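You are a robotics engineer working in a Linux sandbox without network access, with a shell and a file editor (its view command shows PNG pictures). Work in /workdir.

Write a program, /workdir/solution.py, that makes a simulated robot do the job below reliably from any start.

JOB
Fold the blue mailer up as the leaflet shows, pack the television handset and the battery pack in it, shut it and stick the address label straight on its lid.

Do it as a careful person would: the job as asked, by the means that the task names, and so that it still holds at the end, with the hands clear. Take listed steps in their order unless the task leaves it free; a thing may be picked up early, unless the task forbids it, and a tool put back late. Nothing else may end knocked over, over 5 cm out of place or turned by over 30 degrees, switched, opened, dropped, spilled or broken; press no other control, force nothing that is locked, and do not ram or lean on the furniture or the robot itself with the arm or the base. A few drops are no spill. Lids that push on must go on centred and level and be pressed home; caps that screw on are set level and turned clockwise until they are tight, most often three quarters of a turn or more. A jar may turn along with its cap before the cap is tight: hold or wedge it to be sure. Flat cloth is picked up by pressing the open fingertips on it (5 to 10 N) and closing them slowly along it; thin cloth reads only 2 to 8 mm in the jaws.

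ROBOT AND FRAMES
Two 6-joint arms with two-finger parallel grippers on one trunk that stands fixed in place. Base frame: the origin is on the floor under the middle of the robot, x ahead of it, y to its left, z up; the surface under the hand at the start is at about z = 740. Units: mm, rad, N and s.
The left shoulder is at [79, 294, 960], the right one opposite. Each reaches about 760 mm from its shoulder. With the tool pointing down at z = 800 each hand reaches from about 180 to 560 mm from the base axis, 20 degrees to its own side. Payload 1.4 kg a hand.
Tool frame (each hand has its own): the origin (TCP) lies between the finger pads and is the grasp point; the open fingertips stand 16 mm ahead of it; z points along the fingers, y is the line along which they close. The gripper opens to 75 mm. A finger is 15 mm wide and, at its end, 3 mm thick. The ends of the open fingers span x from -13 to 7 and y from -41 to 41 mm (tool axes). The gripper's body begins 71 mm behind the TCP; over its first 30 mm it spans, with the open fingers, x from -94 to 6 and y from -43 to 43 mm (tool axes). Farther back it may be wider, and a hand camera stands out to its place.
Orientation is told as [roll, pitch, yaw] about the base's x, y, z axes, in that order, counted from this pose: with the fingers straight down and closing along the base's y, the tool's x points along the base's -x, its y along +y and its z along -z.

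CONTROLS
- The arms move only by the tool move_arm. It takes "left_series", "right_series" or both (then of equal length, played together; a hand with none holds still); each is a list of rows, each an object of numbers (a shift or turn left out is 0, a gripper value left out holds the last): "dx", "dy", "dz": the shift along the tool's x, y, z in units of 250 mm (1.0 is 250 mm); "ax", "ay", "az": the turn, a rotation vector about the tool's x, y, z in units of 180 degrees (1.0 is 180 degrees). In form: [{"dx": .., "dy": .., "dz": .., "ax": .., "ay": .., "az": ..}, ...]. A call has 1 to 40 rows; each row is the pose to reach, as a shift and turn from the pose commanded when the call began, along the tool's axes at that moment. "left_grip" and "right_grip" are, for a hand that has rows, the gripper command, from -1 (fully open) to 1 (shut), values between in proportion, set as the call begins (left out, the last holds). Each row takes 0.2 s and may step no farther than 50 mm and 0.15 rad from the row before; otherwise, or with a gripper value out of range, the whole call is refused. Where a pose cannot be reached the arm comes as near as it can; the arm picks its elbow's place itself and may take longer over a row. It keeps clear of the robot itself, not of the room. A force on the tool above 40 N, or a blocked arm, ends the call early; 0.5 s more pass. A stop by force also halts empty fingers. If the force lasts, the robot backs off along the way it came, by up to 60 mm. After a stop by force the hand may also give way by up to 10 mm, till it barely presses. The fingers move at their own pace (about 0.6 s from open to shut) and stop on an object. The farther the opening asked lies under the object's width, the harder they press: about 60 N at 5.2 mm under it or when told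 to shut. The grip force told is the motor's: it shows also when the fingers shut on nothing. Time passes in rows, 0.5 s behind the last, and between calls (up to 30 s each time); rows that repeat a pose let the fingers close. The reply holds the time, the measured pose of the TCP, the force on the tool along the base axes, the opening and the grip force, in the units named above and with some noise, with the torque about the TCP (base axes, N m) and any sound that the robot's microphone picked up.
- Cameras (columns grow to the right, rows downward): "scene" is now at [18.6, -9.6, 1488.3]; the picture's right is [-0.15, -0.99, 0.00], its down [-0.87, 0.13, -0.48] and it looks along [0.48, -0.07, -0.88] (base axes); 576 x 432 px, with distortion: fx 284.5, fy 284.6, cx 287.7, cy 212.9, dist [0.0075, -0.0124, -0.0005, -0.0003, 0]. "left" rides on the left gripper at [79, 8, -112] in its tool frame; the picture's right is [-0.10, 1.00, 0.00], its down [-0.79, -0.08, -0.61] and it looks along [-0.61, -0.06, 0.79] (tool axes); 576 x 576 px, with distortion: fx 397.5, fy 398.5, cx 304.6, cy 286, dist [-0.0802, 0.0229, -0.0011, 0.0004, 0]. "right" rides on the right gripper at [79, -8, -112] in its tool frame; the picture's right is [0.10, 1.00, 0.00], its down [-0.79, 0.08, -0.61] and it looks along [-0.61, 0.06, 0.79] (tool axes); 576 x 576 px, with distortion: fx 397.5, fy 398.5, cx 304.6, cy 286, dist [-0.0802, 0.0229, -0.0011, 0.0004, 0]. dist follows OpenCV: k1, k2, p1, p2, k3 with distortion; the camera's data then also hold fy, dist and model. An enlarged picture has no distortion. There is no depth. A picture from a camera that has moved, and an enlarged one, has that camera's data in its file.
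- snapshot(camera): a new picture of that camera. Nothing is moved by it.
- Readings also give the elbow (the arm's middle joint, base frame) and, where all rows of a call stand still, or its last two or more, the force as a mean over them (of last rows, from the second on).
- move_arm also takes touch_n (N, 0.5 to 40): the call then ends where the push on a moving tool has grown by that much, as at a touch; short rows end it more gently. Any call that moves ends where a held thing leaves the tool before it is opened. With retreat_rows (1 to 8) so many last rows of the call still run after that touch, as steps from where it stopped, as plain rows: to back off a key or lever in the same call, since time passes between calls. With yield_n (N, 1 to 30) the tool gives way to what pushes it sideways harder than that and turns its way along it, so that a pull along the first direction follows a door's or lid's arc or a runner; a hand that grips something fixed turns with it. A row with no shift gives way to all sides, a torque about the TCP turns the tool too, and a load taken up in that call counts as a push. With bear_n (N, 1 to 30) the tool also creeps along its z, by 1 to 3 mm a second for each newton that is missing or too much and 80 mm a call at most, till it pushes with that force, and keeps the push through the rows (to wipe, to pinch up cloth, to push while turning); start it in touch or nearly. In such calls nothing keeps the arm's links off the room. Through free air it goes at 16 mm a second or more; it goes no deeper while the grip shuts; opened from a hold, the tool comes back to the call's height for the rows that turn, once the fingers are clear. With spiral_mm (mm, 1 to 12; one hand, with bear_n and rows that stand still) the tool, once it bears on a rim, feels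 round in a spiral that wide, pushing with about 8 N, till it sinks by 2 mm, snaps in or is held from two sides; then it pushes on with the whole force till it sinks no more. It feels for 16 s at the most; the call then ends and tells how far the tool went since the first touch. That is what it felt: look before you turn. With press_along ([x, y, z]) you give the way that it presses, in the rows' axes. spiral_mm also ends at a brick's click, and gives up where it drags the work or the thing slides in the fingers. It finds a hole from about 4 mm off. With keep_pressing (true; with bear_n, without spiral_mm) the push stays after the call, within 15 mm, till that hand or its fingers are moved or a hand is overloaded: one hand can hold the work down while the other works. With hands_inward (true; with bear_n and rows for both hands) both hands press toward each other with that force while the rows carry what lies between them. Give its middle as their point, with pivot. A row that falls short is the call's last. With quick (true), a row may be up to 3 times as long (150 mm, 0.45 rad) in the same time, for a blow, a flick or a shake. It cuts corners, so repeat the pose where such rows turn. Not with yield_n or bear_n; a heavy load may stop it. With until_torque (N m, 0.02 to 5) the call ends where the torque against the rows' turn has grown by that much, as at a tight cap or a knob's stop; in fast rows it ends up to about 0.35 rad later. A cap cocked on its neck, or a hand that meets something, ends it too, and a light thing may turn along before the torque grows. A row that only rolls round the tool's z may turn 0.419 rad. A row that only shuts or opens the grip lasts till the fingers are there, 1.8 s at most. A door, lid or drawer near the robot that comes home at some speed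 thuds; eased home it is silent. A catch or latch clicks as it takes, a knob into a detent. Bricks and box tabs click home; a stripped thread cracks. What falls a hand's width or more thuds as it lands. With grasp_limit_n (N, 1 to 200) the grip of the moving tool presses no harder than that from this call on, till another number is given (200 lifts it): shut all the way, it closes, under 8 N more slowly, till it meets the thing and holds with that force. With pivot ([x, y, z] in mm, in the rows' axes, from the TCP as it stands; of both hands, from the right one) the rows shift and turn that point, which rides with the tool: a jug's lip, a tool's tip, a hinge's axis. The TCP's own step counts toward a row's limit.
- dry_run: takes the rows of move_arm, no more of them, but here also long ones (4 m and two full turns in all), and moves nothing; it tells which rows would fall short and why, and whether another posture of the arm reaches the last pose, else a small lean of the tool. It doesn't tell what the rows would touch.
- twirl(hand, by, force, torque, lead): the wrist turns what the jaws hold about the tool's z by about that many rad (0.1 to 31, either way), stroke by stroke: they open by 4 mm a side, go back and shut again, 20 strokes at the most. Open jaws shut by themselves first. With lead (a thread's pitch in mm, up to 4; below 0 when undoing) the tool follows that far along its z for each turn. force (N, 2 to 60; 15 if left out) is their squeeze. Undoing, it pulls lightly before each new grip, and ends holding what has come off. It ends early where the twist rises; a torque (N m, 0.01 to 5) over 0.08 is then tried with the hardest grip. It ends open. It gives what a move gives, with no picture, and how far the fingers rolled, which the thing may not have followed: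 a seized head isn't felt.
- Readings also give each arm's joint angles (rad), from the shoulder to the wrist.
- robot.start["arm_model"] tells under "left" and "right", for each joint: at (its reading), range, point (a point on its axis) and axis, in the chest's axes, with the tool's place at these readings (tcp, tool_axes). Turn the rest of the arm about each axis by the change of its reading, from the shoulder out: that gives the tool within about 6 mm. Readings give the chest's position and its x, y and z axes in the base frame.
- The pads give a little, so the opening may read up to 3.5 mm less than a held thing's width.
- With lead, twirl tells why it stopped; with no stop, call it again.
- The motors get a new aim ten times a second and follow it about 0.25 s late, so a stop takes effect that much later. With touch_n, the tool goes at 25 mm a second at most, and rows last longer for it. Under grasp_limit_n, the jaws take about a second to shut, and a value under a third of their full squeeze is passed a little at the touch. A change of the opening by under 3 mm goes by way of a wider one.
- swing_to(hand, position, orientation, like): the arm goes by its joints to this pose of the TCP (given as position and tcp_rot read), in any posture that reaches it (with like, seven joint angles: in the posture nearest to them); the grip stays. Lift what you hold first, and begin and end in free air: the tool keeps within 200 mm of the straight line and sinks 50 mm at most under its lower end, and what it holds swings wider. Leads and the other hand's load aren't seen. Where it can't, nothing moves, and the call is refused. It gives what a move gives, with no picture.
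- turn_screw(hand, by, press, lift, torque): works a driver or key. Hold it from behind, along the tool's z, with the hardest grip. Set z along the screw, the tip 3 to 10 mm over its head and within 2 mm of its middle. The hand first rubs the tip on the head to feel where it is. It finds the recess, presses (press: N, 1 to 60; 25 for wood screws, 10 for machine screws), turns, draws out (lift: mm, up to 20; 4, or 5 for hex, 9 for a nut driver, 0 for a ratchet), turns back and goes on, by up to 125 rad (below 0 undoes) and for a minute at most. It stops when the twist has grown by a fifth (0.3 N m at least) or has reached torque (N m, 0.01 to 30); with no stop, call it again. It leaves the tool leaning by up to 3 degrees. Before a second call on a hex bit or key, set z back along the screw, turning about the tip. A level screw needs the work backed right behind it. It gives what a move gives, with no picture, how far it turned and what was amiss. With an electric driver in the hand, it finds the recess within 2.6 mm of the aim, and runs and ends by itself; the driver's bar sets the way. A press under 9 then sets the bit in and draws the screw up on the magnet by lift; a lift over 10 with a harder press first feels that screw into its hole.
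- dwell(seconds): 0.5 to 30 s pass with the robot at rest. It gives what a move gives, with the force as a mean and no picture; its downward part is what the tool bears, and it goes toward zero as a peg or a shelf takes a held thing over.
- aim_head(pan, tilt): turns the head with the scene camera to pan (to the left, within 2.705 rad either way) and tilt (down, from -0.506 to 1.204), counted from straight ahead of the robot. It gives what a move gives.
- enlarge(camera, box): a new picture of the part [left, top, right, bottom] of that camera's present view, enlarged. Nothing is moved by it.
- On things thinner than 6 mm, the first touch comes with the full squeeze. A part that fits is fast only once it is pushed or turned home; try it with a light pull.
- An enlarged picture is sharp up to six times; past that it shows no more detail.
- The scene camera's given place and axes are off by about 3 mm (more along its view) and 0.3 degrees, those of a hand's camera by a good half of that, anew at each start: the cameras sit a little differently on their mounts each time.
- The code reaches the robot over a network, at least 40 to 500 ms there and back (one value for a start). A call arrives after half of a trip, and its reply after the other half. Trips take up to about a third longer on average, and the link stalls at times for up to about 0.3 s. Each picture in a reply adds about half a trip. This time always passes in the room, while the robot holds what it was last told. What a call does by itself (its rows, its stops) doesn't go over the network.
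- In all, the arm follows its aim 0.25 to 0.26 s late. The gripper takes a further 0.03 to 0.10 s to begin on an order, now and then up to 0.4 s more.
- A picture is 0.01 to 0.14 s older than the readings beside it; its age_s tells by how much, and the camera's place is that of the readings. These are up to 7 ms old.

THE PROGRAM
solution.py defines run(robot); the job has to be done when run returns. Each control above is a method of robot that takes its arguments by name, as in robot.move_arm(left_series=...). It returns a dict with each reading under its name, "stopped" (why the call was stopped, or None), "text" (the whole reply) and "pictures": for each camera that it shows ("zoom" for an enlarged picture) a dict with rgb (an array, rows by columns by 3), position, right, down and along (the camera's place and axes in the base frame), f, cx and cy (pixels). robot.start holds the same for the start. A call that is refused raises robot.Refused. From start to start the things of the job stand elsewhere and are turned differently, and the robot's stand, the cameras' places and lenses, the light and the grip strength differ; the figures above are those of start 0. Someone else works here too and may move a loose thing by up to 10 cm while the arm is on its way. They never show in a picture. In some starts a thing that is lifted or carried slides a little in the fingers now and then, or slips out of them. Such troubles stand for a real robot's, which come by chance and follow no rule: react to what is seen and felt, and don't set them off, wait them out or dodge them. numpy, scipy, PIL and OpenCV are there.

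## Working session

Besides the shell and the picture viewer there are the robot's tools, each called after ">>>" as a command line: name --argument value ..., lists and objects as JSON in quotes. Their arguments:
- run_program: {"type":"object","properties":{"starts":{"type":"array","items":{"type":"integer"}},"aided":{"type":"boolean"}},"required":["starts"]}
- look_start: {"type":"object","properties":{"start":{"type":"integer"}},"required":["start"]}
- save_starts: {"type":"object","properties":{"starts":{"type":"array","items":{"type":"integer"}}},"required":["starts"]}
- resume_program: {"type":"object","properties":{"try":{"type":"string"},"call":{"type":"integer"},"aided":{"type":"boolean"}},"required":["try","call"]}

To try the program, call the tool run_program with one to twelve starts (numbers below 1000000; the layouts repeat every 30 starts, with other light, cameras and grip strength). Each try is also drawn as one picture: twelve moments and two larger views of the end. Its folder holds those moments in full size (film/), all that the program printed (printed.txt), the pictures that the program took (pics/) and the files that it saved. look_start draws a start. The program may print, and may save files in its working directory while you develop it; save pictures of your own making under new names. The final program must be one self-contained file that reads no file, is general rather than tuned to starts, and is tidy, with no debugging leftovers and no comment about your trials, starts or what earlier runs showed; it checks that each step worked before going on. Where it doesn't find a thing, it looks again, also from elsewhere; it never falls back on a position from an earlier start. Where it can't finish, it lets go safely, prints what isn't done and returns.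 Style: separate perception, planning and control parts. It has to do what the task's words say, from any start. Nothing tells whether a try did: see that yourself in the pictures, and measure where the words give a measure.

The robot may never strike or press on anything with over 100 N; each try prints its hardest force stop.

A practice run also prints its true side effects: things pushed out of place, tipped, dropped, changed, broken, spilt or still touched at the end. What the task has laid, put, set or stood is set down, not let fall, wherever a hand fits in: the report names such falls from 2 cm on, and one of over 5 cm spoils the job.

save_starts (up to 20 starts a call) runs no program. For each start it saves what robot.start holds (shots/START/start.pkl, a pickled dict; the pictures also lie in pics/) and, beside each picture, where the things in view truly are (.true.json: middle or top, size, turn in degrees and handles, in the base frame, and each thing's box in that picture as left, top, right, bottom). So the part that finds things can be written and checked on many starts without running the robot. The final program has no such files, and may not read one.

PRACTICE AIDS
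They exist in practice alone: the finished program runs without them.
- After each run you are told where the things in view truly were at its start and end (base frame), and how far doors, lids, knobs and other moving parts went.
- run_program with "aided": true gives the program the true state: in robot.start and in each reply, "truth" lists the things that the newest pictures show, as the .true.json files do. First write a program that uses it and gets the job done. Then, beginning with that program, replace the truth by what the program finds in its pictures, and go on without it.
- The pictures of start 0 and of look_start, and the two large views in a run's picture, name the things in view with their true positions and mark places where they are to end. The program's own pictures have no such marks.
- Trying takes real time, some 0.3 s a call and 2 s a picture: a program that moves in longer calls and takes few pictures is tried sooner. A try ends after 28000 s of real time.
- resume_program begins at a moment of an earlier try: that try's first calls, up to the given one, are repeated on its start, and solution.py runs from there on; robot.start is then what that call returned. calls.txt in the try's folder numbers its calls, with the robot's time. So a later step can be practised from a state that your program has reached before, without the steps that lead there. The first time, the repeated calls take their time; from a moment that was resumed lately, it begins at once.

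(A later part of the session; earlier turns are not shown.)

```bash
cd /workdir; cat src/h_label.py src/i_run.py
```

```text
    # ---- the label ----

    def choose_label_grasp(self, label):
        """A grasp that the right hand reaches both at the feeder and at the box, and the box's place."""
        slack = self.hands[RIGHT].slack
        for grasp, place in label_grasps():
            ways = on_label(label, grasp)
            ways += [ways[-1].moved(70 * UP)]
            ways += [laying_label(Mailer(replace(place, yaw=place.yaw + off), {}), grasp, slope)
                     for off in (-7, 7) for slope in (46, 10)]
            if all(slack(way) > 6 for way in ways):
                return grasp, place
        raise Setback("the label is out of reach")

    def turn_box(self, goal):
        goal = replace(goal, yaw=self.mailer.place.yaw + wrap(goal.yaw - self.mailer.place.yaw))
        self.slide([self.mailer.place, goal], {side: vec(76 * side, 0, LABEL_SPOT[2]) for side in SIDES}, 26)
        self.mailer.place = goal

    def take_label(self, label, grasp):
        before, astride, lifting, shut = on_label(label, grasp)
        self.go({RIGHT: [before.moved(UP * 40), before]}, {RIGHT: 40}, step=45, free=True)
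        self.go({RIGHT: [astride.moved(rows=3)]}, step=12)
        self.go({RIGHT: [lifting.moved(rows=2)]}, {RIGHT: 22})
        self.pinched = grasp
        with suppress(Setback):
            self.go({RIGHT: [shut.moved(rows=5)]}, {RIGHT: 0}, grasp_limit_n=200)
        self.body.insist({RIGHT: [shut.moved(label.axes @ vec(24, 0, 75))]}, {RIGHT: 0}, step=7)

    def lay_label(self):
        """Set the label's far end on the lid, roll it down and pin it while the fingers leave."""
        mailer, grasp, back = self.mailer, self.pinched, self.mailer.place.axes @ -V
        above = laying_label(mailer, grasp, 46)
        pin = mailer.way(LABEL_SPOT + vec(-8, 18, 0), tool(-U, 48, unit(U - 0.3 * V)))
        self.go({RIGHT: [above.moved(UP * 45), above.moved(UP * 22)]}, free=True)
        self.go({RIGHT: [above.moved(UP * 12)], LEFT: [pin.moved(mailer.place.axes @ vec(-110, 30, 60))]},
                {LEFT: 0}, free=True)
        self.pinched = None
        self.go({RIGHT: [above] + [laying_label(mailer, grasp, slope) for slope in between(46, 11, 8)]}, step=5)
        self.go({LEFT: [pin.moved(UP * 22)]}, free=True)
        self.bear({LEFT: pin}, 7)
        way = self.hands[RIGHT].way
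        self.body.insist({RIGHT: [way.moved(rows=3)]}, {RIGHT: 14})
        self.body.insist({RIGHT: [way.moved(back * 26), way.moved(back * 36 + UP * 25)]}, step=6)
        self.lift_off(SIDES, 35)

    def stick_label(self, grasp):
        label = self.things.pop(LABEL)
        self.go({RIGHT: [on_label(label, grasp)[0].moved(UP * 50)]}, {RIGHT: OPEN}, step=45, free=True)
        self.take_label(self.locate_closely(LABEL, label) or self.locate(LABEL), grasp)
        self.things.pop(LABEL, None)
        self.lay_label()

    def rub_label(self):
        """Hold the box and stroke the label down, lane by lane from its far end."""
        holder, ways = rubbing(self.mailer, self.label)
        self.reach({LEFT: holder.moved(UP * 16), RIGHT: ways[0].moved(UP * 16)}, dict.fromkeys(SIDES, 0))
        self.bear({LEFT: holder, RIGHT: ways[0]})
        self.go({RIGHT: ways}, step=12)
        self.lift_off(SIDES)
        self.rubbed = True

    # ---- choosing the next step from what is seen ----

    def lies_at(self, goal, within, turned):
        place = self.mailer.place
        return place.distance(goal) < within and abs(wrap(place.yaw - goal.yaw)) < turned

    def at(self, goal, slide, step, within=14.0, holder=None):
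        """A step, or first the slide that brings the mailer to where the step is done."""
        name = "slide the mailer to " + step.name
        eased = self.attempts[name]
        if self.holder == holder and self.lies_at(goal, within + 3 * eased, within / 3 + eased):
            return step
        return Step(name, partial(slide, goal))

    def falls_short(self, crease, least, step):
        """Whether a crease needs a step; with each attempt a little less will do."""
        return self.mailer.angles[crease] < least - 3 * self.attempts[step.name]

    def next_fold(self):
        """The next step toward the open tray; None once that stands."""
        angles = self.mailer.angles
        if angles["back"] < 35:
            wing = Step("raise a wing", self.open_wing, {("wing", RIGHT): 28})
            lid = Step("raise the lid", self.raise_lid, {"back": 45, "lid": 0, ("wing", RIGHT): 28})
            return self.at(FLAT_PLACE, self.shift_to, wing if angles["wing", RIGHT] < 17 else lid)
        if self.locked or max(angles["outer", side] for side in SIDES) > 20:
            return self.next_side_wall()
        return self.at(WORK_PLACE, self.shift_to, self.next_wall_or_ear() or self.next_side_wall())

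    def next_wall_or_ear(self):
        angles = self.mailer.angles
        back = Step("fold the back wall", self.fold_back_wall, {"back": 82, "lid": -33, ("wing", RIGHT): 22}
                    | {("back ear", side): -12 for side in SIDES})
        front = Step("fold the front wall", self.fold_front_wall, {"front": 82})
        for wall, step in (("back", back), ("front", front)):
            untouched = max(angles[wall + " ear", side] for side in SIDES) < 25
            if untouched and self.falls_short(wall, 77, step):
                return step
        for side in (LEFT, RIGHT):
            name = HAND_NAME[side]
            nudge = Step(f"free the {name} back ear", partial(self.nudge_back_ear, side), {("back ear", side): 38})
            if self.falls_short(("back ear", side), 24, nudge):
                return nudge
            walls = [wall for wall in ("front", "back") if angles[wall + " ear", side] < 72]
            if walls:
                return Step(f"fold the {name} ears", partial(self.fold_ears, side, walls),
                            {(wall + " ear", side): 89 for wall in walls})
        return None

    def next_side_wall(self):
        for side in (side for side in SIDES if side not in self.locked):
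            name, outer, top, inner = HAND_NAME[side], ("outer", side), ("top", side), ("inner", side)
            angles, rolled = self.mailer.angles, {outer: 90, top: 90, inner: 90}
            step = Step(f"press the {name} wall home", partial(self.press_side_wall, side), rolled)
            stands = angles[outer] > 80 and angles[top] + angles[inner] > 160
            if self.body.clicks >= TABS or stands and self.attempts[step.name] > 2:
                self.locked.add(side)
                self.body.clicks = 0
                continue
            if angles[outer] <= 33 or angles[top] + angles[inner] <= 38:
                step = Step(f"raise the {name} wall", partial(self.raise_side_wall, side),
                            {outer: 52, top: 33, inner: 33})
            elif not stands:
                step = Step(f"lock the {name} wall", partial(self.lock_side_wall, side), rolled)
            return self.at(WORK_PLACE, self.bring_tray, step, 16) if self.locked else step
        return None

    def next_packing(self):
        for thing in (HANDSET, BATTERY):
            if thing not in self.packed:
                return self.at(WORK_PLACE, self.bring_tray,
                               Step(f"pack the {thing.name}", partial(self.fetch, thing)), 21)
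        return None

    def fetch(self, thing):
        place = self.locate(thing)
        if self.choose_grasp(place, PACKING[thing][0], (PACKING[thing][1],)) is None:
            self.stow(thing, place)
            place = self.locate(thing)
        self.pack(thing, place)

    def next_shutting(self):
        """The next step toward the shut lid; None once it is shut."""
        angles = self.mailer.angles
        slope = angles["back"] + angles["lid"]
        if slope > 176.5:
            return None
        if slope < 100:
            jobs = [("flap", 52, RIGHT, LID_PLACES, Step("fold the tuck flap", self.fold_flap, {"flap": 63}))]
            for side in SIDES:
                wing, name = ("wing", side), HAND_NAME[side]
                jobs += [(wing, 45, side, WING_PLACES,
                          Step(f"turn the {name} wing", partial(self.fold_wing, side), {wing: 58})),
                         (wing, 85, side, LID_PLACES,
                          Step(f"crease the {name} wing", partial(self.flatten_wing, side), {wing: 92}))]
            for crease, least, side, places, step in jobs:
                if self.falls_short(crease, least, step):
                    return self.at(places[side], partial(self.bring_tray, holder=-side), step, 17, -side)
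        crease = Step("crease the lid", self.crease_lid, {"lid": 48})
        tuck = Step("tuck the lid in", self.tuck_flap, {"lid": 90, "flap": 88})
        if slope > 165:
            return Step("press the lid home", self.press_lid, {"lid": 90})
        return self.at(SHUT_PLACE, self.bring_tray, crease if slope < 122 else tuck, 18)

    def next_labelling(self):
        if self.label is not None:
            rub = Step("rub the label down", self.rub_label)
            return None if self.rubbed or self.attempts[rub.name] > 2 else rub
        if self.pinched:
            return Step("lay the label", self.lay_label)
        if LABEL not in self.things:
            return Step("find the label", partial(self.locate, LABEL))
        grasp, place = self.choose_label_grasp(self.things[LABEL])
        return self.at(place, self.turn_box, Step("stick the label on", partial(self.stick_label, grasp)), 20)

    def take_stock(self, picture):
        """Note what is in the open tray, or where the label is on the shut lid."""
        place, angles = self.mailer.place, self.mailer.angles
        slope = angles["back"] + angles["lid"]
        if len(self.locked) == len(SIDES) and slope < 100:
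            self.packed = {thing for thing in PACKING if share_inside(picture, place, thing) > 0.2}
            log("   inside", np.round([share_inside(picture, place, t) * 100 for t in PACKING]))  # DEV
        if slope > 165:
            self.label = label_on_lid(picture, place, LABEL_SPOT[2] + 2)
            log("   label", self.label)  # DEV

    def work_through(self, choose):
        """Do the steps that are chosen, looking after each, until none is left."""
        self.attempts.clear()
        while step := choose():
            self.attempts[step.name] += 1
            if self.attempts[step.name] > MOST_ATTEMPTS:
                raise Setback(f"the attempts to {step.name} failed")
            log(f"--- {step.name} (call {DEV['n']})")  # DEV
            try:
                step.act()
            except Setback as setback:
                print(f"Trying to {step.name}: {setback}.")
                log("!!! setback", setback)  # DEV
                self.recover()
            self.take_stock(self.persist(partial(self.look, step.expected)))
            DEV.get("after", lambda *_: 0)(self, step)  # DEV

    def recover(self):
        """Put down what is carried, let go of the card and draw both hands back."""
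        self.holder = None
        if self.carried and self.hands[LEFT].gap > 30:
            with suppress(Setback):
                self.lay_aside(self.hands[LEFT].point() + 10 * UP)
        self.carried = None
        for side, hand in self.hands.items():
            with suppress(Setback):
                unloaded = Way(hand.point(), hand.pose()[1], rows=3)
                gap = 0 if side == RIGHT and self.pinched else min(hand.gap + 14, OPEN)
                self.body.insist({side: [unloaded]}, {side: gap}, grasp_limit_n=200)
                if hand.point()[2] < TABLE + 120:
                    back = hand.way.moved(-45 * hand.way.axes @ UP)
                    self.body.insist({side: [back, self.overhead(side, back, 130)]}, step=20, free=True)

    def persist(self, act):
        """Try something until it works."""
        for attempts_left in reversed(range(MOST_ATTEMPTS)):
            try:
                return act()
            except Setback as setback:
                log("!!! setback", setback)  # DEV
                self.recover()
                if not attempts_left:
                    raise
                print(f"Trying again: {setback}.")

    def survey(self, stations):
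        self.find_blank()
        self.calibrate(stations(self.mailer.place))

    def clear_table(self):
        for thing in (HANDSET, BATTERY):
            self.locate(thing)
        for thing in (HANDSET, BATTERY):
            if in_the_way(thing, self.things[thing]):
                self.stow(thing, self.things[thing])

    def prepare(self):
        """Calibrate the hands, clear the table and bring the blank to where it is folded."""
        self.body.call("aim_head", pan=0.0, tilt=1.07)
        self.persist(partial(self.survey, first_stations))
        self.persist(self.clear_table)
        self.persist(partial(self.square_up, FLAT_PLACE))
        self.persist(partial(self.survey, working_stations))


def run(robot):
    job = Job(robot)
    stages = {"fold the tray": job.next_fold, "pack it": job.next_packing,
              "shut it": job.next_shutting, "label it": job.next_labelling}
    undone = list(stages)
    try:
        job.prepare()
        for name, choose in stages.items():
            job.work_through(choose)
            undone.remove(name)
        print(f"Done; the label is {abs(job.label.yaw):.0f} degrees off straight.")
    except Setback as setback:
        print(f"Giving up, as {setback}. Not done: {', '.join(undone)}.")
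        job.recover()
    with suppress(Setback):
        job.park()
```

```bash
cd /workdir; cat src/c_planning.py
```

```text
# ======================================================================================
# Planning: where the fingers go to fold, pack and label
# ======================================================================================

TIP = vec(1, 0, 16)         # the end of the shut fingers in the tool's frame
OPEN = 75.0
SHOULDER = vec(79, 294)     # the left one
TABLE_FRICTION = 0.45
CREASE_GIVES = 15.0         # the angle from which a fresh crease keeps some of its fold
CREASE_MOMENT = 1.1         # N mm for each mm of a crease, once it gives
FRONT_EDGE = vec(-26, -114.5)
FLAT_PLACE = Place(300, 70, -90)    # where the flat blank is clear of the trunk and the leaflet
WORK_PLACE = Place(407, 70, -90)    # where the mailer is folded once its lid is off the table
WING_PLACES = {RIGHT: Place(400, 50, -92), LEFT: Place(400, -30, -88)}   # where a hand can turn a wing
LID_PLACES = {RIGHT: Place(400, 70, -122), LEFT: Place(400, -50, -58)}   # where it can straddle the lid
SHUT_PLACE = Place(390, 10, -92)
WING_FOLD = 110.0           # how far a wing is turned before it is pressed flat
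FLAP_FOLD = 116.0           # how far the tuck flap is creased
FLAT_GAP = 12.0             # the opening at which a wing is squeezed onto the lid
TUCK_GAP = 56.0             # the opening at which the fingers straddle the flap's crease
TABS = 2                    # of each side wall
WALL_STOP = 139.0           # how far a wall folds before its ears meet the card


@dataclass
class Way:
    """A pose of the tool, told by where its point `at` is, and the push it exerts there."""
    point: np.ndarray
    axes: np.ndarray
    force: np.ndarray = field(default_factory=lambda: np.zeros(3))
    at: np.ndarray = field(default_factory=TIP.copy)
    rows: int = 1

    @property
    def tcp(self):
        return self.point - self.axes @ self.at

    def moved(self, shift=0.0, force=(0, 0, 0), rows=1):
        return Way(self.point + shift, self.axes, vec(*force), self.at, rows)

    def toward(self, other, share):
        point = self.tcp + self.axes @ other.at
        return Way(point + (other.point - point) * share,
                   self.axes @ rotation(rotvec(self.axes.T @ other.axes) * share),
                   self.force + (other.force - self.force) * share, other.at)


def tool(camera, lean=0.0, toward=None):
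    """Tool axes with the camera on the given side and the fingers leaning `toward`."""
    camera = unit(camera)
    axes = np.column_stack([camera, np.cross(-UP, camera), -UP])
    return turn(unit(np.cross(-UP, camera if toward is None else toward)), lean) @ axes


def leading(axes, direction):
    """The point of the shut fingers' end that is foremost in a direction."""
    x, y, _ = direction @ axes
    return TIP + vec(7 * np.tanh(6 * x), 3 * np.tanh(6 * y), 0)


def crease_length(name):
    panel = PANELS[name]
    on_hinge = np.abs((panel.outline - panel.hinge) @ np.cross(panel.axis, UP)) < 0.5
    return np.ptp(panel.outline[on_hinge] @ panel.axis)


def lever_of(name, point):
    """How far a point (u, v) of a panel is from the panel's crease."""
    panel = PANELS[name]
    return abs((vec(*point, 0) - panel.hinge) @ np.cross(panel.axis, UP))


def rest_after(angle):
    """The angle to which a crease springs back after a brief fold."""
    return 0.55 * (angle - CREASE_GIVES)


def crease_moment(name, angle, rest):
    """What a crease pushes back with (N mm): a spring up to its farthest fold, then it gives."""
    farthest = CREASE_GIVES + max(rest / 0.55, rest)
    share = np.clip((angle - rest) / (farthest - rest), 0, 1)
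    return crease_length(name) * share * CREASE_MOMENT


@dataclass
class Mailer:
    place: Place
    angles: dict

    def way(self, point, axes, force=(0, 0, 0), at=TIP, rows=1):
        """A way given in the mailer's frame."""
        frame = self.place.axes
        return Way(self.place.world(point), frame @ axes, frame @ vec(*force), vec(*at), rows)

    def bent(self, changes):
        return Mailer(self.place, {**self.angles, **changes})

    def slope(self, name, edge):
        """How far a panel's free edge has risen from the table, as an angle."""
        rise = folded(self.angles, name, (*edge, 0))[2] / lever_of(name, edge)
        return np.degrees(np.arcsin(np.clip(rise, 0, 1)))

    def push(self, name, point, angle, axes, load=1.0, clear=0.0, at=None):
        """The fingers on the outside of a panel (`clear` mm off it), folding it to an angle."""
        frame, shift = panel_frames({**self.angles, name: angle})[name]
        flat = vec(*point, -clear)
        force = load * crease_moment(name, angle, self.angles[name]) / lever_of(name, point)
        normal = frame @ UP
        return self.way(frame @ flat + shift, axes, normal * force,
                        leading(axes, normal) if at is None else at)

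    def push_edge(self, name, edge, angle, axes, thrust, overlap=0.0, gap=0.0, load=1.0):
        """A finger's back on a panel's free edge, thrusting it toward its crease as it rises.

        The finger reaches `overlap` mm past the edge; once the panel leans away from the finger,
        it is the tip that pushes, on the panel's face.
        """
        frame = panel_frames({**self.angles, name: angle})[name][0]
        flat_inward = np.cross(PANELS[name].axis, UP)
        inward, normal = frame @ flat_inward, frame @ UP
        ahead = np.sign(flat_inward @ axes[:, 1])
        tip = leading(axes, flat_inward) + vec(0, ahead * gap / 2, 0)
        shaft = unit(vec(0, ahead * 0.19, -1))
        if normal @ axes @ shaft < 0:
            return self.push(name, edge + flat_inward[:2] * overlap, angle, axes, load, at=tip)
        way = self.push(name, edge, angle, axes, load, at=tip + shaft * overlap)
        thrust *= min(normal @ axes @ shaft * 2, 1)
        return way.moved(force=way.force + self.place.axes @ inward * thrust)


def heading(degrees):
    return vec(cos(degrees), sin(degrees), 0)


def between(first, last, step=14.0):
    """Even steps after the first value, up to the last."""
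    return np.linspace(first, last, int(np.ceil(abs(last - first) / step)) + 1)[1:]


def prying(mailer, name, edge, slope, axes):
    """A finger that raises a panel by its edge; an inner wall bends at three creases."""
    mailer, thrust = mailer.bent({name: 0.0}), np.interp(slope, (25, 54), (9.5, 3))
    if name[0] == "inner":
        outer = np.interp(slope, (20, 54), (0, 12))
        slope = (slope - outer) / 2
        mailer = mailer.bent({("outer", name[1]): outer, ("top", name[1]): slope})
    return mailer.push_edge(name, edge, slope, axes, thrust)


def holding(mailer, side):
    """A hand that holds the base down, leaning in over its own side wall."""
    u, lean = (38, 30) if mailer.angles["outer", side] > 60 else (45, 33)
    return mailer.way((u * side, 0, CARD), tool(side * U, lean, -side * U), -15 * UP)


def resisting(holder, way):
    """A holding hand that takes up its share of the other hand's push."""
    return holder.moved(force=holder.force - 0.6 * way.force * (1, 1, 0))


def on_wing(mailer, wall, lid=0.0, load=1.0):
    """The right fingers shut on the right wing, holding the back wall and the lid at two angles."""
    wing = np.interp(wall, (0, 70), (48, 20))
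    frame, shift = panel_frames({"back": wall, "lid": lid, ("wing", RIGHT): wing})["wing", RIGHT]
    axes = frame @ turn(UP, 8) @ tool(-V, 90, -U)
    tip = frame @ vec(109, 176, CARD / 2) + shift
    moment = crease_moment("back", wall, mailer.angles["back"]) + 1
    moment += np.interp(wall, (WALL_STOP - 10, WALL_STOP + 7), (0, 200))
    force = (moment + crease_moment("lid", -lid, -mailer.angles["lid"])) / 61
    line = folded({"back": wall}, "back", (tip[0], 54 + moment / force, CARD / 2))
    return mailer.way(line, axes, force * load * turn(U, wall) @ UP, TIP + (line - tip) @ axes)


def tipping(mailer, angle):
    """The right fingers on the lid, tipping the blank back about its back crease."""
    point = folded(mailer.angles, "lid", (35, 165, CARD))
    return mailer.way(V * 54 + turn(U, -angle) @ (point - V * 54), tool(U, 30, V))


def at_front_wall(angle):
    """The axes of the left hand at the front wall: it leans outward, and over as the wall folds."""
    share = np.interp(angle, (55, 110), (0, 1))
    return turn(U, 29 + 10 * share) @ turn(V, -22) @ tool(heading(184 - 18 * share))


def behind_front_wall(mailer, angle, load=1.0):
    """The left fingers behind the front wall as it folds."""
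    thrust = load * np.interp(angle, (45, 70), (4, 0))
    way = mailer.push_edge("front", FRONT_EDGE, angle, at_front_wall(angle), thrust, 15, load=load)
    up_the_wall = mailer.place.axes @ vec(0, -cos(angle), sin(angle))
    return way.moved(force=way.force + load * np.interp(angle, (40, 60, 110, 135), (0, 1.5, 1.5, 0.75)) * up_the_wall)


def behind_ear(mailer, side, angle, load=1.0, clear=0.0):
    """The fingers under the lid's wing, pushing a back ear forward; its wall gives a little."""
    ear = ("back ear", side)
    wall = np.interp(angle - mailer.angles[ear], (0, 20), (mailer.angles["back"], 93))
    return mailer.bent({"back": wall}).push(ear, (side * 133, 76), angle, tool(-V, 58, -side * U), load, clear)


def on_ear(mailer, wall, side, angle):
    """The fingers shut on an ear from above, holding it at an angle and its wall near upright."""
    back, lean, upright = (1, 32, 88) if wall == "back" else (-1, 0, 85)
    stand = np.interp(angle, (20, 100), (mailer.angles[wall], upright))
    frame, shift = panel_frames({wall: stand, (wall + " ear", side): angle})[wall + " ear", side]
    camera, ahead = side * back * U, -back * V
    axes = turn(UP, -side * back * lean) @ np.column_stack([camera, np.cross(ahead, camera), ahead])
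    return mailer.way(frame @ vec(side * (127 - 2 * back), back * 83, CARD / 2) + shift, frame @ axes)


def at_side_wall(side, forward=4.0, inward=4.0):
    return turn(V, inward * side) @ tool(-V, forward, V)


# Strokes that roll a side wall: the opening, and for each way the inner fingertip's u and w,
# the hand's lean and the push's u and w.
WEDGE = (0, ((196, 54, 18, -3, 0), (188, 40, 38, -2.5, 0), (175, 21, 43, -2.5, 0), (161, 12, 43, -3, 0)))
LIFT = (0, ((150, 28, 40, -1.5, 1.5), (132, 44, 37, -2, 1), (108, 54, 37, -2.5, 0), (103, 72, 42, -2, 1),
            (94, 84, 50, -2, 0.5), (80, 82, 62, -2.5, -1), (70, 72, 70, -2.5, -2)))
STRADDLE = (62, ((134, 76, 40, 0, 0), (92, 78, 40, -1, 0), (56, 78, 38, -2.5, 0)))
TUCK = ((56, ((50, 66, 25, -2.5, -2),)), (50, ((52, 53, 10, -1.5, -3),)),
        (45, ((55, 40, 3, 0, -2),)), (34, ((66, 28, 0, 0, -2),)), (20, ((80, 25, 0, 0, -2),)))
PINCHES = ((20, -2), (11, 16), (13, 19), (16, 22), (20, 25))    # of a rolled wall: the squeeze and the push down


def rolling(mailer, side, stroke):
    gap, ways = stroke
    return [mailer.way((side * u, 0, w), at_side_wall(side, np.interp(u, (111, 186), (13, 4)), lean),
                       (side * out, 0, up), TIP + vec(0, side * (gap / 2 + 1), 0), 3)
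            for u, w, lean, out, up in ways]


def ironing(mailer, side, inward, press, rows=3, lean=71.0):
    """The back of the lower finger on the ridge of a raised side wall."""
    return mailer.way((94 * side, 0, 64), at_side_wall(side, 10, lean), (-inward * side, 0, -press),
                      TIP + vec(0, -7.2 * side, -24), rows)


def pinching(mailer, side, height, push, rows=5):
    """The fingers on both faces of a rolled side wall, pushing down."""
    return mailer.way((95 * side, -4, height), at_side_wall(side, 13, 0), -push * UP, rows=rows)


# How a thing is packed: its widths across the axes that may be gripped, the fingers' pitch, the
# camera's heading in the mailer's frame, the v at which it is lowered and laid down, and its roll.
PACKING = {HANDSET: ({0: HANDSET.width}, 0, 180, 10, 30, 15),
           BATTERY: ({90: BATTERY.length}, 12, 270, -17, -30, 0)}
FLAP_ROOM = 11.0            # how far the battery pack is then slid back, to leave room for the tuck flap
WIDTHS = {HANDSET: {0: HANDSET.width}, BATTERY: {0: BATTERY.width, 90: BATTERY.length}}
Grasp = namedtuple("Grasp", "camera pitch width")


def grasps(place, across, pitches):
    """Grasps of a lying thing, given its widths across some of its axes, least leaning first."""
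    options = [Grasp((place.yaw + axis + half) % 360, pitch, width) for pitch in pitches
               for axis, width in across.items() for half in (0, 180)]
    return sorted(options, key=lambda g: 2 * abs(g.pitch) + 0.3 * abs(g.camera - 170) + g.width)


def on_thing(point, grasp, height=0.0):
    """The fingers astride a thing whose underside is at a point or some way above it."""
    side = heading(grasp.camera)
    axes = tool(side, grasp.pitch, -side)
    lowest = 7 if grasp.pitch >= 0 else -9
    return Way(point + (lowest - 1) * side + (3 + height) * UP, axes, at=TIP + lowest * U)


def carrying(points, grasp, camera):
    """Ways through points, with the camera going round by the robot's side to a new heading."""
    lengths = np.cumsum(np.linalg.norm(np.diff(points, axis=0)[:, :2], axis=1)) + 1
    lengths = np.r_[0, lengths] / lengths[-1]
    shares = np.unique(np.r_[lengths, 0.35, 0.7])
    return [on_thing(vec(*(np.interp(share, lengths, axis) for axis in np.transpose(points))),
                     grasp._replace(camera=grasp.camera + (camera - grasp.camera) * share))
            for share in shares]


def on_side_wall(mailer, side, height=40.0):
    """The fingers on both faces of a locked side wall, clear of the lid."""
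    return mailer.way((95 * side, -8, height), at_side_wall(side, 32, 0))


def on_flap(mailer, angle, load=1.0):
    """The right fingers shut on the tuck flap from its side; the lid goes back as it folds."""
    rest = mailer.angles["lid"]
    lid = rest + load * np.interp(angle, (30, FLAP_FOLD), (0, 1)) * (27 - mailer.angles["back"] - rest)
    frame, shift = panel_frames({**mailer.angles, "lid": lid, "flap": angle})["flap"]
    return mailer.way(frame @ vec(54, 238, CARD / 2) + shift, frame @ at_lid_edge(RIGHT, 32))


def at_lid_edge(side, skew):
    """Tool axes, in the flat blank's frame, of fingers that come at the lid from one side."""
    return turn(UP, skew * side) @ tool(-V, 90, -side * U)


def on_raised_wing(mailer, side, angle):
    """The fingers shut on a wing of the raised lid."""
    frame, shift = panel_frames({**mailer.angles, ("wing", side): angle})["wing", side]
    return mailer.way(frame @ vec(112 * side, 176, CARD / 2) + shift, frame @ at_lid_edge(side, 6))


def astride_lid(mailer, side, ahead, height, gap, push=0.0):
    """One finger behind the lid and the other over its inside, `ahead` mm past a wing's crease."""
    frame, shift = panel_frames(mailer.angles)["lid"]
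    return mailer.way(frame @ vec((87 - ahead) * side, 165, height) + shift, frame @ at_lid_edge(side, 16),
                      -side * U * push, TIP + vec(0, side * gap / 2, 0), 2)


def on_lid(mailer, slope, point, load=1.0, clear=0.0):
    """The left fingers on the outside of the lid, which they bring over to a slope."""
    wall = np.interp(load * (slope - mailer.angles["back"] - mailer.angles["lid"]), (0, 20),
                     (mailer.angles["back"], 91))
    axes = tool(-V, np.interp(slope, (60, 150), (70, 45)), U)
    return mailer.bent({"back": wall}).push("lid", point, slope - wall, axes, load, clear)


def on_wall_top(mailer, side, v):
    """A finger laid across a side wall's top, where it holds the tray down clear of the lid."""
    axes = turn(UP, -20 * side) @ tool(-V, 68, -side * U)
    return mailer.way((98 * side, v, 63), axes, -16 * UP, TIP + vec(0, -4.4 * side, -7.5))


def astride_flap(mailer, slope, angle, lever, load=1.0, press=0.0):
    """The right hand's front fingertip on the tuck flap and its other fingertip on the lid."""
    angles = {"back": 90, "lid": slope - 90, "flap": angle}
    frames = panel_frames(angles)
    front, corner = folded(angles, "flap", (22, 220 + lever, 0)), folded(angles, "lid", (22, 220, 0))
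    along = -frames["lid"][0] @ V
    foot = corner + along * ((front - corner) @ along)
    back = foot + along * np.sqrt(TUCK_GAP ** 2 - np.sum((front - foot) ** 2))
    across = unit(front - back)
    force = frames["lid"][0] @ UP * press
    if load:
        force += frames["flap"][0] @ UP * load * crease_moment("flap", angle, mailer.angles["flap"]) / lever
    return mailer.way((front + back) / 2, np.column_stack([U, across, np.cross(U, across)]), force)


LabelGrasp = namedtuple("LabelGrasp", "camera pitch skew")
LABEL_SPOT = vec(22, 0, 61)         # the label's middle on the shut lid, as the leaflet shows it
LABEL_FREE = 67.0                   # how much of the label stands out of the fingers


def label_grasps():
    """Grasps of the label's free end, each with a place for the box; the easiest come first."""
    places = (SHUT_PLACE, Place(395, -15, -75), Place(395, -25, -58), Place(395, -30, -42))
    options = [(LabelGrasp(camera, pitch, skew), place) for camera in SIDES for pitch in (42, 50, 58)
               for skew in (0, 18, -18, 34, -34) for place in places]
    return sorted(options, key=lambda o: o[0].pitch + 0.3 * abs(o[0].skew) + 0.15 * (o[1].yaw + 92))


def at_label(grasp, pitch):
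    """Tool axes of fingers that slope down along the label, one above it and one below."""
    return tool(grasp.camera * U, 90 - pitch, V) @ turn(V, grasp.skew)


def on_label(label, grasp):
    """Ways to the label's free end: before it, astride it, lifting it, and shut on it."""
    frame, axes = Mailer(replace(label, yaw=label.yaw + 90), {}), at_label(grasp, grasp.pitch)
    along = vec(0, cos(grasp.pitch), -sin(grasp.pitch))
    astride, bend = vec(0, -28, LABEL.top), vec(0, -15, LABEL.top)
    shut = bend - (10 + 4 * abs(sin(grasp.skew))) * along
    return [frame.way(point, axes) for point in (astride - 45 * along, astride, astride + 7 * UP, shut)]


def laying_label(mailer, grasp, slope):
    """The fingers with the label, whose far end stays on the lid as its slope lessens."""
    chord = LABEL_FREE - 1.5 * (1 - slope / 46)
    point = vec(0, LABEL.length / 2 - 6 - chord * cos(slope), 3 + chord * sin(slope))
    return mailer.way(LABEL_SPOT + point, at_label(grasp, 42))


def rubbing(mailer, label):
    """The left hand that holds the shut box, and the right one's lanes over the label."""
    holder = Way(mailer.place.world((-76, 0, LABEL_SPOT[2])), tool(-U, 38, -V), -12 * UP)
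    lanes = [(u * (-1) ** index, v) for index, v in enumerate((34, 17, 0, -17, -34)) for u in (-22, 22)]
    return holder, [Way(mailer.place.world((label.x + u, label.y + v, LABEL_SPOT[2])), tool(-U, 20, V), -4 * UP)
                    for u, v in lanes]


def route(start, goal, hindrance, low, cell):
    """Places through which the flat blank slides to a goal over the least hindrance."""
    radius, yaws = int(310 / cell), goal.yaw + np.arange(0, 360, 10.0)
    padded = np.pad(hindrance.astype(np.float32), radius)
    x, y = (low[i] + cell * np.arange(hindrance.shape[i]) for i in range(2))
    rows, columns = (x > 245) & (x < 485), (y > -205) & (y < 155)
    masks = [blank_mask(yaw, cell, radius).astype(np.float32) for yaw in yaws]
    toll = 1 + np.array([cv2.matchTemplate(padded, mask, cv2.TM_CCORR)[rows][:, columns] for mask in masks]).clip(0)
    nodes = np.stack(np.meshgrid(yaws, x[rows], y[columns], indexing="ij"), -1).reshape(-1, 3)
    index = np.arange(toll.size).reshape(toll.shape)
    graph = sparse.csr_matrix((toll.size, toll.size))
    for step in list(np.ndindex(3, 3, 3))[:13]:
        step = np.array(step) - 1
        a, b = (grid[:, 1:-1, 1:-1].ravel() for grid in (index, np.roll(index, step, (0, 1, 2))))
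        cost = np.linalg.norm(step * (2.5, 1, 1)) * (toll.ravel()[a] + toll.ravel()[b])
        graph += sparse.csr_matrix((cost, (a, b)), graph.shape)
    inner = index[:, 1:-1, 1:-1].ravel()
    first, last = (inner[(np.abs(wrap(nodes[inner, 0] - p.yaw))
                          + np.abs(nodes[inner, 1:] - (p.x, p.y)).sum(1)).argmin()]
                   for p in (start, goal))
    toward, path = dijkstra(graph, False, last, True)[1], [first]
    while path[-1] != last:
        path.append(toward[path[-1]])
    places = [start] + [Place(*nodes[i, [1, 2, 0]]) for i in path[2:-1:2]] + [goal]
    turns = np.unwrap([place.yaw for place in places], period=360)
    return [replace(place, yaw=yaw) for place, yaw in zip(places, turns)]


def dragging(side, spot, splay):
    """The axes of a hand that presses on a spot, leaning so that friction does not wedge it down."""
    reach = np.linalg.norm(spot[:2] - SHOULDER * (1, -side))
    lean = np.interp(reach, (400, 600), (-14, 22)) + np.interp(spot[0], (205, 245), (-10, 0))
    return turn(V, -lean) @ tool(-side * V, splay, side * V)


def drag_points(path):
    """Two points of the blank that stay side by side and within reach along a path."""
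    middle = Place(max(p.x for p in path), path[0].y, (path[0].yaw + path[-1].yaw) / 2)
    nearer = np.clip(middle.x - 420, 0, 35)
    inside = cv2.erode(blank_mask(0, 1.0, 300), np.ones((37, 37)))
    points = {}
    for side in SIDES:
        trials = [middle.axes.T @ vec(-nearer, -y * side, CARD) for y in range(135, 60, -5)]
        points[side] = next((p for p in trials if inside[int(p[0]) + 300, int(p[1]) + 300]),
                            trials[-1])
    return points


def viewing(point, target):
    """A way at a point from which the hand's camera has the target in view."""
    away = (point - target) * (1, 1, 0) - vec(90, 0, 0)
    pitch = np.degrees(np.arctan2(np.linalg.norm(away), point[2] - target[2] + 128))
    return Way(point, tool(away, np.clip(pitch - 38, 0, 25), -unit(away)))


def first_stations(place):
    """Pairs of poses from which both hands see the blank, wherever it lies."""
    return [{side: viewing(vec(x, -y * side, TABLE + height), place.world(V * 60))
             for side in SIDES} for x, y, height in ((390, 230, 130), (300, 130, 120), (250, 240, 190))]


def working_stations(place):
    """Pairs of poses like those of the folding, from which the hands see the blank."""
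    mailer = Mailer(replace(WORK_PLACE, x=place.x + 65), {})

    def poses(side):
        out = side * U
        return [mailer.way((150 * side, 0, 110), tool(out - 0.2 * V, 10, -out)),
                mailer.way((130 * side, -20, 120), tool(-0.8 * out - 0.6 * V, 35)),
                mailer.way((100 * side, -60, 110), tool(-V, 40, -out)),
                mailer.way((110 * side, -90, 120), tool(0.5 * out - V, 20, V - 0.5 * out))]
    return [dict(zip(SIDES, pair)) for pair in zip(*map(poses, SIDES))]


def watching(place, side):
    """A pose beside the mailer from which the hand's camera sees all of it."""
    frame = Place(np.clip(place.x, 345, 430), np.clip(place.y, -60, 70), -90)
    out, lean = (230, 50) if side == RIGHT else (208, 42)
    return Mailer(frame, {}).way((out * side, -40, 130), tool(-V, lean, -side * U))


def in_the_way(thing, place):
    """Whether a thing lies where the blank and the hands will need the table."""
    return any(x < 610 and y < 335 for x, y, _ in place.world(corners(thing)))


def free_spot(thing, others, reachable):
    """Where a thing is laid aside: within easy reach, and clear of the other things."""
    def room(spot):
        gaps = [np.abs(place.world(corners(other) * share)[:, :2] - spot) - corners(thing)[0, :2]
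                for other, place in others.items() for share in (0, 0.5, 1)]
        return reachable(vec(*spot, TABLE)), min([45] + [gap.max(1).min() for gap in gaps])

    spots = [vec(x, y) for y in (378, 425) for x in (335, 385, 435, 475)]
    return max(spots if thing is HANDSET else spots[3::-1] + spots[4:], key=room)
```

```bash
cd /workdir; cat src/d_control.py src/e_job.py
```

```text
# ======================================================================================
# Control: the two hands
# ======================================================================================

STIFFNESS = vec(80, 80, 80, 10, 10, 10) * 1000      # of the joints, N mm / rad
FRICTION = vec(350, 1050, 950, 70, 70, 70)          # of the joints, N mm
MOST_BEND = vec(142, 0.43)                          # mm, rad: beyond it an arm counts as blocked
MOST_ROWS = 40
STEADY_ELBOW = 0.6                                  # rad: a straighter arm shakes in free air

TRUNK = vec(153, 851)                               # front and top of the trunk's plate
HULL = np.array([(87, 0, -122, 32), (0, 0, 0, 26), (0, 0, -40, 45), (-44, 0, -110, 50),
                 (-44, 0, -166, 50)] + [(x, y, -80, 29) for x in (-81, -5) for y in (-50, 50)])

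Row = namedtuple("Row", "tcp axes goal drift way")


def apart(a, b):
    """Distance and angle (rad) between two poses."""
    return np.linalg.norm(a.tcp - b.tcp), np.linalg.norm(rotvec(a.axes.T @ b.axes))


def blend(a, b, share):
    """A row part of the way from one row to the next."""
    twist = rotvec(a.axes.T @ b.axes)
    return b._replace(tcp=a.tcp + (b.tcp - a.tcp) * share, axes=a.axes @ rotation(twist * share))


def trunk_gap(tcp, axes):
    """The room between the trunk and balls that enclose the hand."""
    out = (tcp + HULL[:, :3] @ axes.T)[:, ::2] - TRUNK
    return (np.linalg.norm(out.clip(0), axis=1) + out.max(1).clip(None, 0) - HULL[:, 3]).min()


class Hand:
    """One arm: what it reads, how far off that reading is, and what it was last told."""

    def __init__(self, side, start):
        self.side, self.name = side, HAND_NAME[side]
        self.arm = Arm(start["arm_model"][self.name], vec(*start["chest position"]))
        self.offset = np.zeros(6)
        self.sag = np.zeros(6)
        self.lead = np.zeros(6)
        self.read(start)
        self.resync()
        self.astray = False

    def read(self, reply):
        self.read_tcp = vec(*reply[self.name + "_position"])
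        self.read_axes = (Rotation.from_euler("xyz", reply[self.name + "_tcp_rot"]).as_matrix()
                          @ TOOL_DOWN)
        joints = vec(*reply[self.name + "_joint angles"])[Arm.MOVING]
        self.joints = self.arm.solve(self.read_tcp, self.read_axes, joints)[0]
        self.force = vec(*reply[self.name + "_wrist_force"])
        self.gap = reply[self.name + "_finger_gap"]

    def pose(self):
        return self.arm.pose(self.joints + self.offset)

    def point(self, at=TIP):
        tcp, axes = self.pose()
        return tcp + axes @ at

    @property
    def way(self):
        return self.told.way

    def push(self):
        """The force that the fingers exert, judged by how far the joints are deflected."""
        command = self.arm.solve(self.told.tcp, self.told.axes, self.joints)[0]
        torque = STIFFNESS * (command - self.joints - self.sag) - FRICTION * self.told.drift
        levers = self.arm.jacobian(self.joints + self.offset, self.way.at)[:3].T
        return np.linalg.lstsq(levers / FRICTION[:, None], torque / FRICTION, rcond=None)[0]

    def slack(self, way):
        """How many degrees the joints are from their limits at a way; below zero out of reach."""
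        joints, start = self.arm.home, Way(*self.arm.pose(self.arm.home), at=np.zeros(3))
        for share in (0.3, 0.6, 1):
            stage = start.toward(way, share)
            joints, error = self.arm.solve(stage.tcp, stage.axes, joints)
        joints = joints - self.offset
        room = np.degrees(min(*(joints - self.arm.low), *(self.arm.high - joints), joints[Arm.ELBOW] - STEADY_ELBOW))
        return min(room - error, trunk_gap(way.tcp, way.axes))

    def resync(self):
        """After a stop the arm's aim is roughly where it stands."""
        way = Way(self.point(), self.pose()[1])
        self.told, self.astray = Row(self.read_tcp, self.read_axes, self.joints, np.zeros(6), way), True

    def fall_short(self, rows, short):
        """A call ended between two rows: the arm's aim is known only roughly."""
        share = np.clip(1 - short / max(apart(*rows)[0], 0.1), 0, 1)
        self.told, self.astray = blend(*rows, share), True

    def recalibrate(self, offset):
        self.offset = offset
        tcp, axes = self.arm.pose(self.told.goal + offset)
        self.told = self.told._replace(way=Way(tcp + axes @ TIP, axes))

    def learn_sag(self):
        self.sag = np.clip(self.sag + 0.6 * (self.told.goal - self.joints), -0.03, 0.03)

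    def learn_lead(self):
        """Aim beyond the present way by what the joints lag, for as long as the push lasts."""
        self.lead = np.clip(self.lead + self.told.goal - self.joints, -0.2, 0.2)

    def plan(self, ways, leeway):
        """Commands that make the soft joints follow the ways, within some mm, and push as they say."""
        goal, drift, rows = self.told.goal, self.told.drift, []
        low, high = self.arm.low + 0.02, self.arm.high - 0.02
        for way in ways:
            true, error = self.arm.solve(way.tcp, way.axes, goal + self.offset)
            if error > leeway:
                raise Setback(f"the {self.name} hand does not reach {way.point.round()}")
            drift = np.clip(drift + (true - self.offset - goal) / 0.004, -1, 1)
            goal = true - self.offset
            jacobian = self.arm.jacobian(true, way.at)
            bend = jacobian[:3].T @ way.force / STIFFNESS
            strain = np.linalg.norm((jacobian @ bend).reshape(2, 3), axis=1) / MOST_BEND
            self.lead = self.lead * way.force.any()
            command = goal + self.sag + self.lead + bend / max(*strain, 1) + FRICTION * drift / STIFFNESS
            rows.append(Row(*self.arm.pose(np.clip(command, low, high)), goal, drift, way))
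        return rows

    def series(self, rows):
        tcp, axes = self.told.tcp, self.told.axes
        steps = [np.r_[axes.T @ (row.tcp - tcp) / 250, rotvec(axes.T @ row.axes) / np.pi]
                 for row in rows]
        return [dict(zip(("dx", "dy", "dz", "ax", "ay", "az"), step.tolist())) for step in steps]


class Body:
    """Moves both hands along ways given in the base frame."""

    def __init__(self, robot):
        self.robot = robot
        self.hands = {side: Hand(side, robot.start) for side in SIDES}
        self.clicks = 0

    def call(self, name, **arguments):
        try:
            reply = getattr(self.robot, name)(**arguments)
        except self.robot.Refused as refusal:
            raise Setback(f"the robot refused: {refusal}") from refusal
        if "left_position" in reply:
            for hand in self.hands.values():
                hand.read(reply)
        self.clicks += "".join(re.findall(r"heard:.*", reply["text"])).count("click")
        trace(self, name, reply)  # DEV
        return reply

    def wait(self, seconds):
        self.call("dwell", seconds=seconds)

    def go(self, ways, gaps=None, step=30.0, free=False, **options):
        """Play the ways of one or both hands together; `free` says that they end in free air."""
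        gaps = gaps or {}
        ways = {**{side: [self.hands[side].way] for side in gaps}, **ways}
        rows = self._rows(self._interpolated(ways, step), 70 if free else 6)
        check_rows(self, rows)  # DEV
        grips = {HAND_NAME[side] + "_grip": 1 - 2 * gap / OPEN for side, gap in gaps.items()}
        most = MOST_ROWS
        most = DEV.pop("chunk", most)  # DEV
        for first in range(0, len(next(iter(rows.values()))), most):
            part = {side: rows[side][first:first + most] for side in rows}
            series = {HAND_NAME[s] + "_series": self.hands[s].series(part[s]) for s in part}
            before = {side: self.hands[side].told for side in part}
            for side in part:
                self.hands[side].told = part[side][-1]
            reply = self.call("move_arm", **series, **grips, **options)
            if reply["stopped"]:
                for hand in self.hands.values():
                    hand.resync()
                raise (Slip if "left the tool" in reply["stopped"] else Setback)(reply["stopped"])
            short = re.search(r"out of reach.*?\(row (\d+):.*?short by ([\d.]+) mm", reply["text"])
            if short:
                index = int(short[1]) - 1
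                for side in part:
                    self.hands[side].fall_short(([before[side]] + part[side])[index:index + 2],
                                                float(short[2]))
                if first + index < len(rows[side]) - 3:
                    raise Setback("a hand could not follow its way")
        if free:
            for side in rows:
                self.settle(self.hands[side])

    def insist(self, ways, gaps=None, **options):
        """Go on to the ends of the ways even if card that lay between the fingers gives way."""
        for _ in range(4):
            try:
                return self.go(ways, gaps, **options)
            except Slip:
                ways = {side: track[-1:] for side, track in ways.items()}

    def settle(self, hand):
        """In free air: restore the arm's aim if it was lost, else learn how it sags."""
        if hand.astray:
            angles = Rotation.from_matrix(hand.told.axes @ TOOL_DOWN).as_euler("xyz")
            with suppress(Setback):
                self.call("swing_to", hand=hand.name, position=hand.told.tcp.tolist(),
                          orientation=angles.tolist(), like=np.insert(hand.joints, 2, 0).tolist())
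                hand.astray = False
        else:
            hand.learn_sag()

    def _interpolated(self, ways, step):
        legs = max(map(len, ways.values()))
        tracks = {side: [self.hands[side].way] + track + track[-1:] * (legs - len(track))
                  for side, track in ways.items()}
        fine = {side: [] for side in ways}
        for leg in range(legs):
            pairs = {side: track[leg:leg + 2] for side, track in tracks.items()}
            count = 1
            for a, b in pairs.values():
                shift, angle = apart(a, b)
                count = max(count, b.rows if b is not a else 1, shift / step, angle / 0.12,
                            np.linalg.norm(a.force - b.force) / 5)
            count = int(np.ceil(count))
            for side, (a, b) in pairs.items():
                fine[side] += [a.toward(b, (i + 1) / count) for i in range(count)]
        return fine

    def _rows(self, ways, leeway):
        plans = {side: self.hands[side].plan(track, leeway) for side, track in ways.items()}
        rows = {side: [self.hands[side].told] for side in plans}
        for targets in zip(*plans.values()):
            strides = [apart(rows[side][-1], row) for side, row in zip(plans, targets)]
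            count = int(np.ceil(max(max(shift / 48, angle / 0.145, 1) for shift, angle in strides)))
            for side, row in zip(plans, targets):
                last = rows[side][-1]
                rows[side] += [blend(last, row, (i + 1) / count) for i in range(count)]
        return {side: track[1:] + track[-1:] for side, track in rows.items()}


class Eyes:
    """Takes pictures, with the cameras' poses corrected."""

    def __init__(self, body):
        self.body = body
        pictures = body.robot.start["pictures"]
        self.calibration = Calibration(body.hands, pictures)
        self.overview = Picture(pictures["scene"])

    def scene(self, points=None):
        """The head's view, enlarged to the given points."""
        if points is None:
            data = self.body.call("snapshot", camera="scene")["pictures"]["scene"]
            self.overview = Picture(data)
        else:
            pixels, size = self.overview.project(points), self.overview.size
            low = np.clip(pixels.min(0) - 10, 0, size - 40)
            high = np.clip(pixels.max(0) + 10, low + 40, size)
            box = np.r_[low, high].round().astype(int).tolist()
            data = self.body.call("enlarge", camera="scene", box=box)["pictures"]["zoom"]
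        return self._picture(Calibration.SCENE, data)

    def hand(self, side):
        name = HAND_NAME[side]
        return self._picture(side, self.body.call("snapshot", camera=name)["pictures"][name])

    def _picture(self, camera, data):
        picture = self.calibration.picture(camera, data)
        picture.hands = [(*hand.pose(), hand.gap) for hand in self.body.hands.values()]
        return picture


# ======================================================================================
# The job
# ======================================================================================

MOST_ATTEMPTS = 5
Step = namedtuple("Step", "name act expected", defaults=[{}])


class Job:
    def __init__(self, robot):
        self.body = Body(robot)
        self.hands = self.body.hands
        self.go = self.body.go
        self.eyes = Eyes(self.body)
        self.mailer = None
        self.holder = None          # the hand that grips the tray's wall
        self.carried = None         # the thing in the left hand, and its grasp
        self.things = {}            # where the loose things were last seen
        self.packed = set()
        self.pinched = None         # the grasp of the label, while it is in the right hand
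        self.label = None           # where the label is on the lid
        self.rubbed = False
        self.attempts = Counter()
        self.locked = set()         # the side walls whose tabs have clicked

    # ---- moves that all steps share ----

    @staticmethod
    def parking(side):
        return Way(vec(250, -330 * side, 985), TOOL_DOWN)

    def park(self, sides=SIDES, gaps=None):
        self.go({side: [self.parking(side)] for side in sides}, gaps, step=45, free=True)

    def withdraw(self):
        """Take the free hands to where their cameras see the whole mailer; tell which they are."""
        sides = [side for side in SIDES if side != self.holder]
        self.go({side: [watching(self.mailer.place, side)] for side in sides}, dict.fromkeys(sides, 0),
                step=45, free=True)
        return sides

    def overhead(self, side, way, height=110.0):
        """A way above another one, drawn in toward the shoulder to stay within reach."""
        rise = max(TABLE + height - way.point[2], 0)
        inward = unit((self.parking(side).point - way.point) * (1, 1, 0))
        return way.moved(UP * rise + inward * max(rise - 60, 0) * 0.6)

    def reach(self, ways, gaps=None):
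        """Bring hands from above to ways that lie in free air."""
        tracks = {side: [self.overhead(side, way), self.overhead(side, way, 75), way]
                  for side, way in ways.items()}
        self.go(tracks, gaps, step=45, free=True)

    def bear(self, ways, force=None):
        """Set the fingers down softly from just above their ways and press."""
        self.go({side: [way.moved(UP * 3, rows=2), way.moved(force=-UP * 2, rows=4),
                        way.moved(force=-UP * 4, rows=2), way.moved(force=-UP * force) if force else way]
                 for side, way in ways.items()})

    def lift_off(self, sides, height=50.0):
        """Take the load off the fingers where they stand, and raise them."""
        tracks = {}
        for side in sides:
            way = self.hands[side].way
            way = replace(way, point=self.hands[side].point(way.at))
            tracks[side] = [way.moved(force=UP * way.force[2] / 2), way.moved(UP * 4, rows=2),
                            way.moved(UP * height)]
        self.go(tracks)

    def crease(self, side):
        """Push harder if a fold has not gone all the way; hold it, easing off as the crease gives."""
        hand = self.hands[side]
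        way = hand.way
        for _ in range(2):
            if (way.point - hand.point(way.at)) @ unit(way.force) > 4:
                hand.learn_lead()
                self.go({side: [way.moved(force=way.force, rows=4)]})
        self.go({side: [way.moved(force=0.9 * way.force, rows=30)]})
        self.body.wait(6)

    def pry(self, side, name, edge, axes, holder, top):
        """Raise a flat panel by friction on its edge, and keep the finger behind it."""
        inward = self.mailer.place.axes @ np.cross(PANELS[name].axis, UP)
        ways = [replace(prying(self.mailer, name, edge, slope, axes), rows=2)
                for slope in (0, 0, *between(0, top, 6))]
        outside = ways[0].moved(-9 * inward - UP)
        holder = holder.moved(force=-16 * UP)
        self.reach({side: outside.moved(UP * 14), -side: holder.moved(UP * 14)},
                   dict.fromkeys(SIDES, 0))
        self.bear({-side: holder})
        for _ in range(4):
            self.bear({side: outside}, 4)
            self.go({side: [ways[0].moved(force=ways[0].force - 4 * UP, rows=9)],
                     -side: [resisting(holder, ways[0])]})
            DEV["chunk"] = DEV.get("pry chunk", 40)  # DEV
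            self.go({side: ways, -side: [resisting(holder, way) for way in ways]})
            if self.hands[side].push() @ inward > 1.0:
                return
            self.go({side: [ways[-1].moved(-20 * inward), outside.moved(20 * UP)], -side: [holder]})
        raise Setback("an edge of the card keeps slipping off the finger")

    # ---- finding the blank and calibrating the hands ----

    def find_blank(self):
        """Find the flat blank with the hands out of the way."""
        self.park(gaps=dict.fromkeys(SIDES, 0))
        coarse = match_blank(self.eyes.scene())
        if coarse is None:
            raise Setback("the flat blank is not in view")
        picture = self.eyes.scene(coarse.world(RIM_POINTS))
        place = fit_blank(picture, coarse)
        if place is None:
            raise Setback("the blank's outline does not fit")
        self.mailer = Mailer(place, dict.fromkeys(PANELS, 0.0))
        DEV["place"] = place  # DEV

    def calibrate(self, stations):
        pictures, place = [], self.mailer.place
        for ways in stations:
            self.go({side: [way] for side, way in ways.items()}, step=45, free=True)
            pictures += [(side, self.eyes.hand(side)) for side in ways]
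        self.park()
        pictures.append((Calibration.SCENE, self.eyes.scene(place.world(RIM_POINTS))))
        after = fit_blank(pictures[-1][1], place)
        if after is None or after.distance(place) > 3 or abs(after.yaw - place.yaw) > 1:
            raise Setback("the blank was moved during the calibration")
        calibration = self.eyes.calibration
        counts = calibration.learn(after, pictures)
        self.mailer.place = Place(*calibration.places[-1])
        if min(counts[side] for side in SIDES) < 2:
            raise Setback("a hand's camera did not see enough of the blank")

    # ---- finding the mailer as it is folded ----

    def look(self, expected):
        """Find the mailer's place and angles with the head and the free hands; give the head's picture."""
        guesses = [self.mailer.angles, {**self.mailer.angles, **expected}]
        known = held_by(self.locked)
        if self.holder:
            known["wing", self.holder] = self.mailer.angles["wing", self.holder]
        for reach in (0, 60, 90):
            sides, before = self.withdraw(), self.mailer.place
            corners = np.vstack([Shape(before, angles).corners for angles in guesses])
            margins = (40 + 1.5 * reach) * np.array([(1, 1, 1), (1, -1, 1), (-1, 1, 0), (-1, -1, 0)])
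            pictures = [self.eyes.scene(np.vstack(corners + margins[:, None]))] + list(map(self.eyes.hand, sides))
            place, angles, agreement = MailerFit(pictures, before, guesses, known).solve(reach)
            DEV.get("seen", lambda *_: 0)(self, pictures, expected, place, angles, agreement)  # DEV
            if agreement > 0.6:
                self.mailer = Mailer(place, angles)
            if agreement > 0.88 and place.distance(before) < 30:
                break
        if agreement <= 0.6:
            raise Setback("the mailer is not in view")
        DEV.get("mend", lambda *_: 0)(self)  # DEV
        return pictures[0]

    # ---- finding the loose things ----

    def locate(self, thing):
        """Look for a thing with the head, then with the hand on its side out of the way and as the eye."""
        side = RIGHT if thing is LABEL else LEFT
        region = np.array([(x, -y * side, TABLE) for x in (200, 680) for y in (60, 600)])
        self.park([side])
        place = find_thing(self.eyes.scene(region), thing)
        for x, y in ((330, 150), (300, 400), (430, 260), (230, 280)):
            if place is None:
                station = viewing(vec(x, -y * side, TABLE + 190), vec(x + 130, -(y + 40) * side, TABLE))
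                self.go({side: [station]}, {side: OPEN}, step=45, free=True)
                place = find_thing(self.eyes.scene(region), thing) or find_thing(self.eyes.hand(side), thing)
        if place is None:
            raise Setback(f"the {thing.name} is not in view")
        self.things[thing] = place
        return place

    def locate_closely(self, thing, near):
        """Look at a thing with the hand that hovers over it; None if that does not show it."""
        return find_thing(self.eyes.hand(RIGHT if thing is LABEL else LEFT), thing, near)
```

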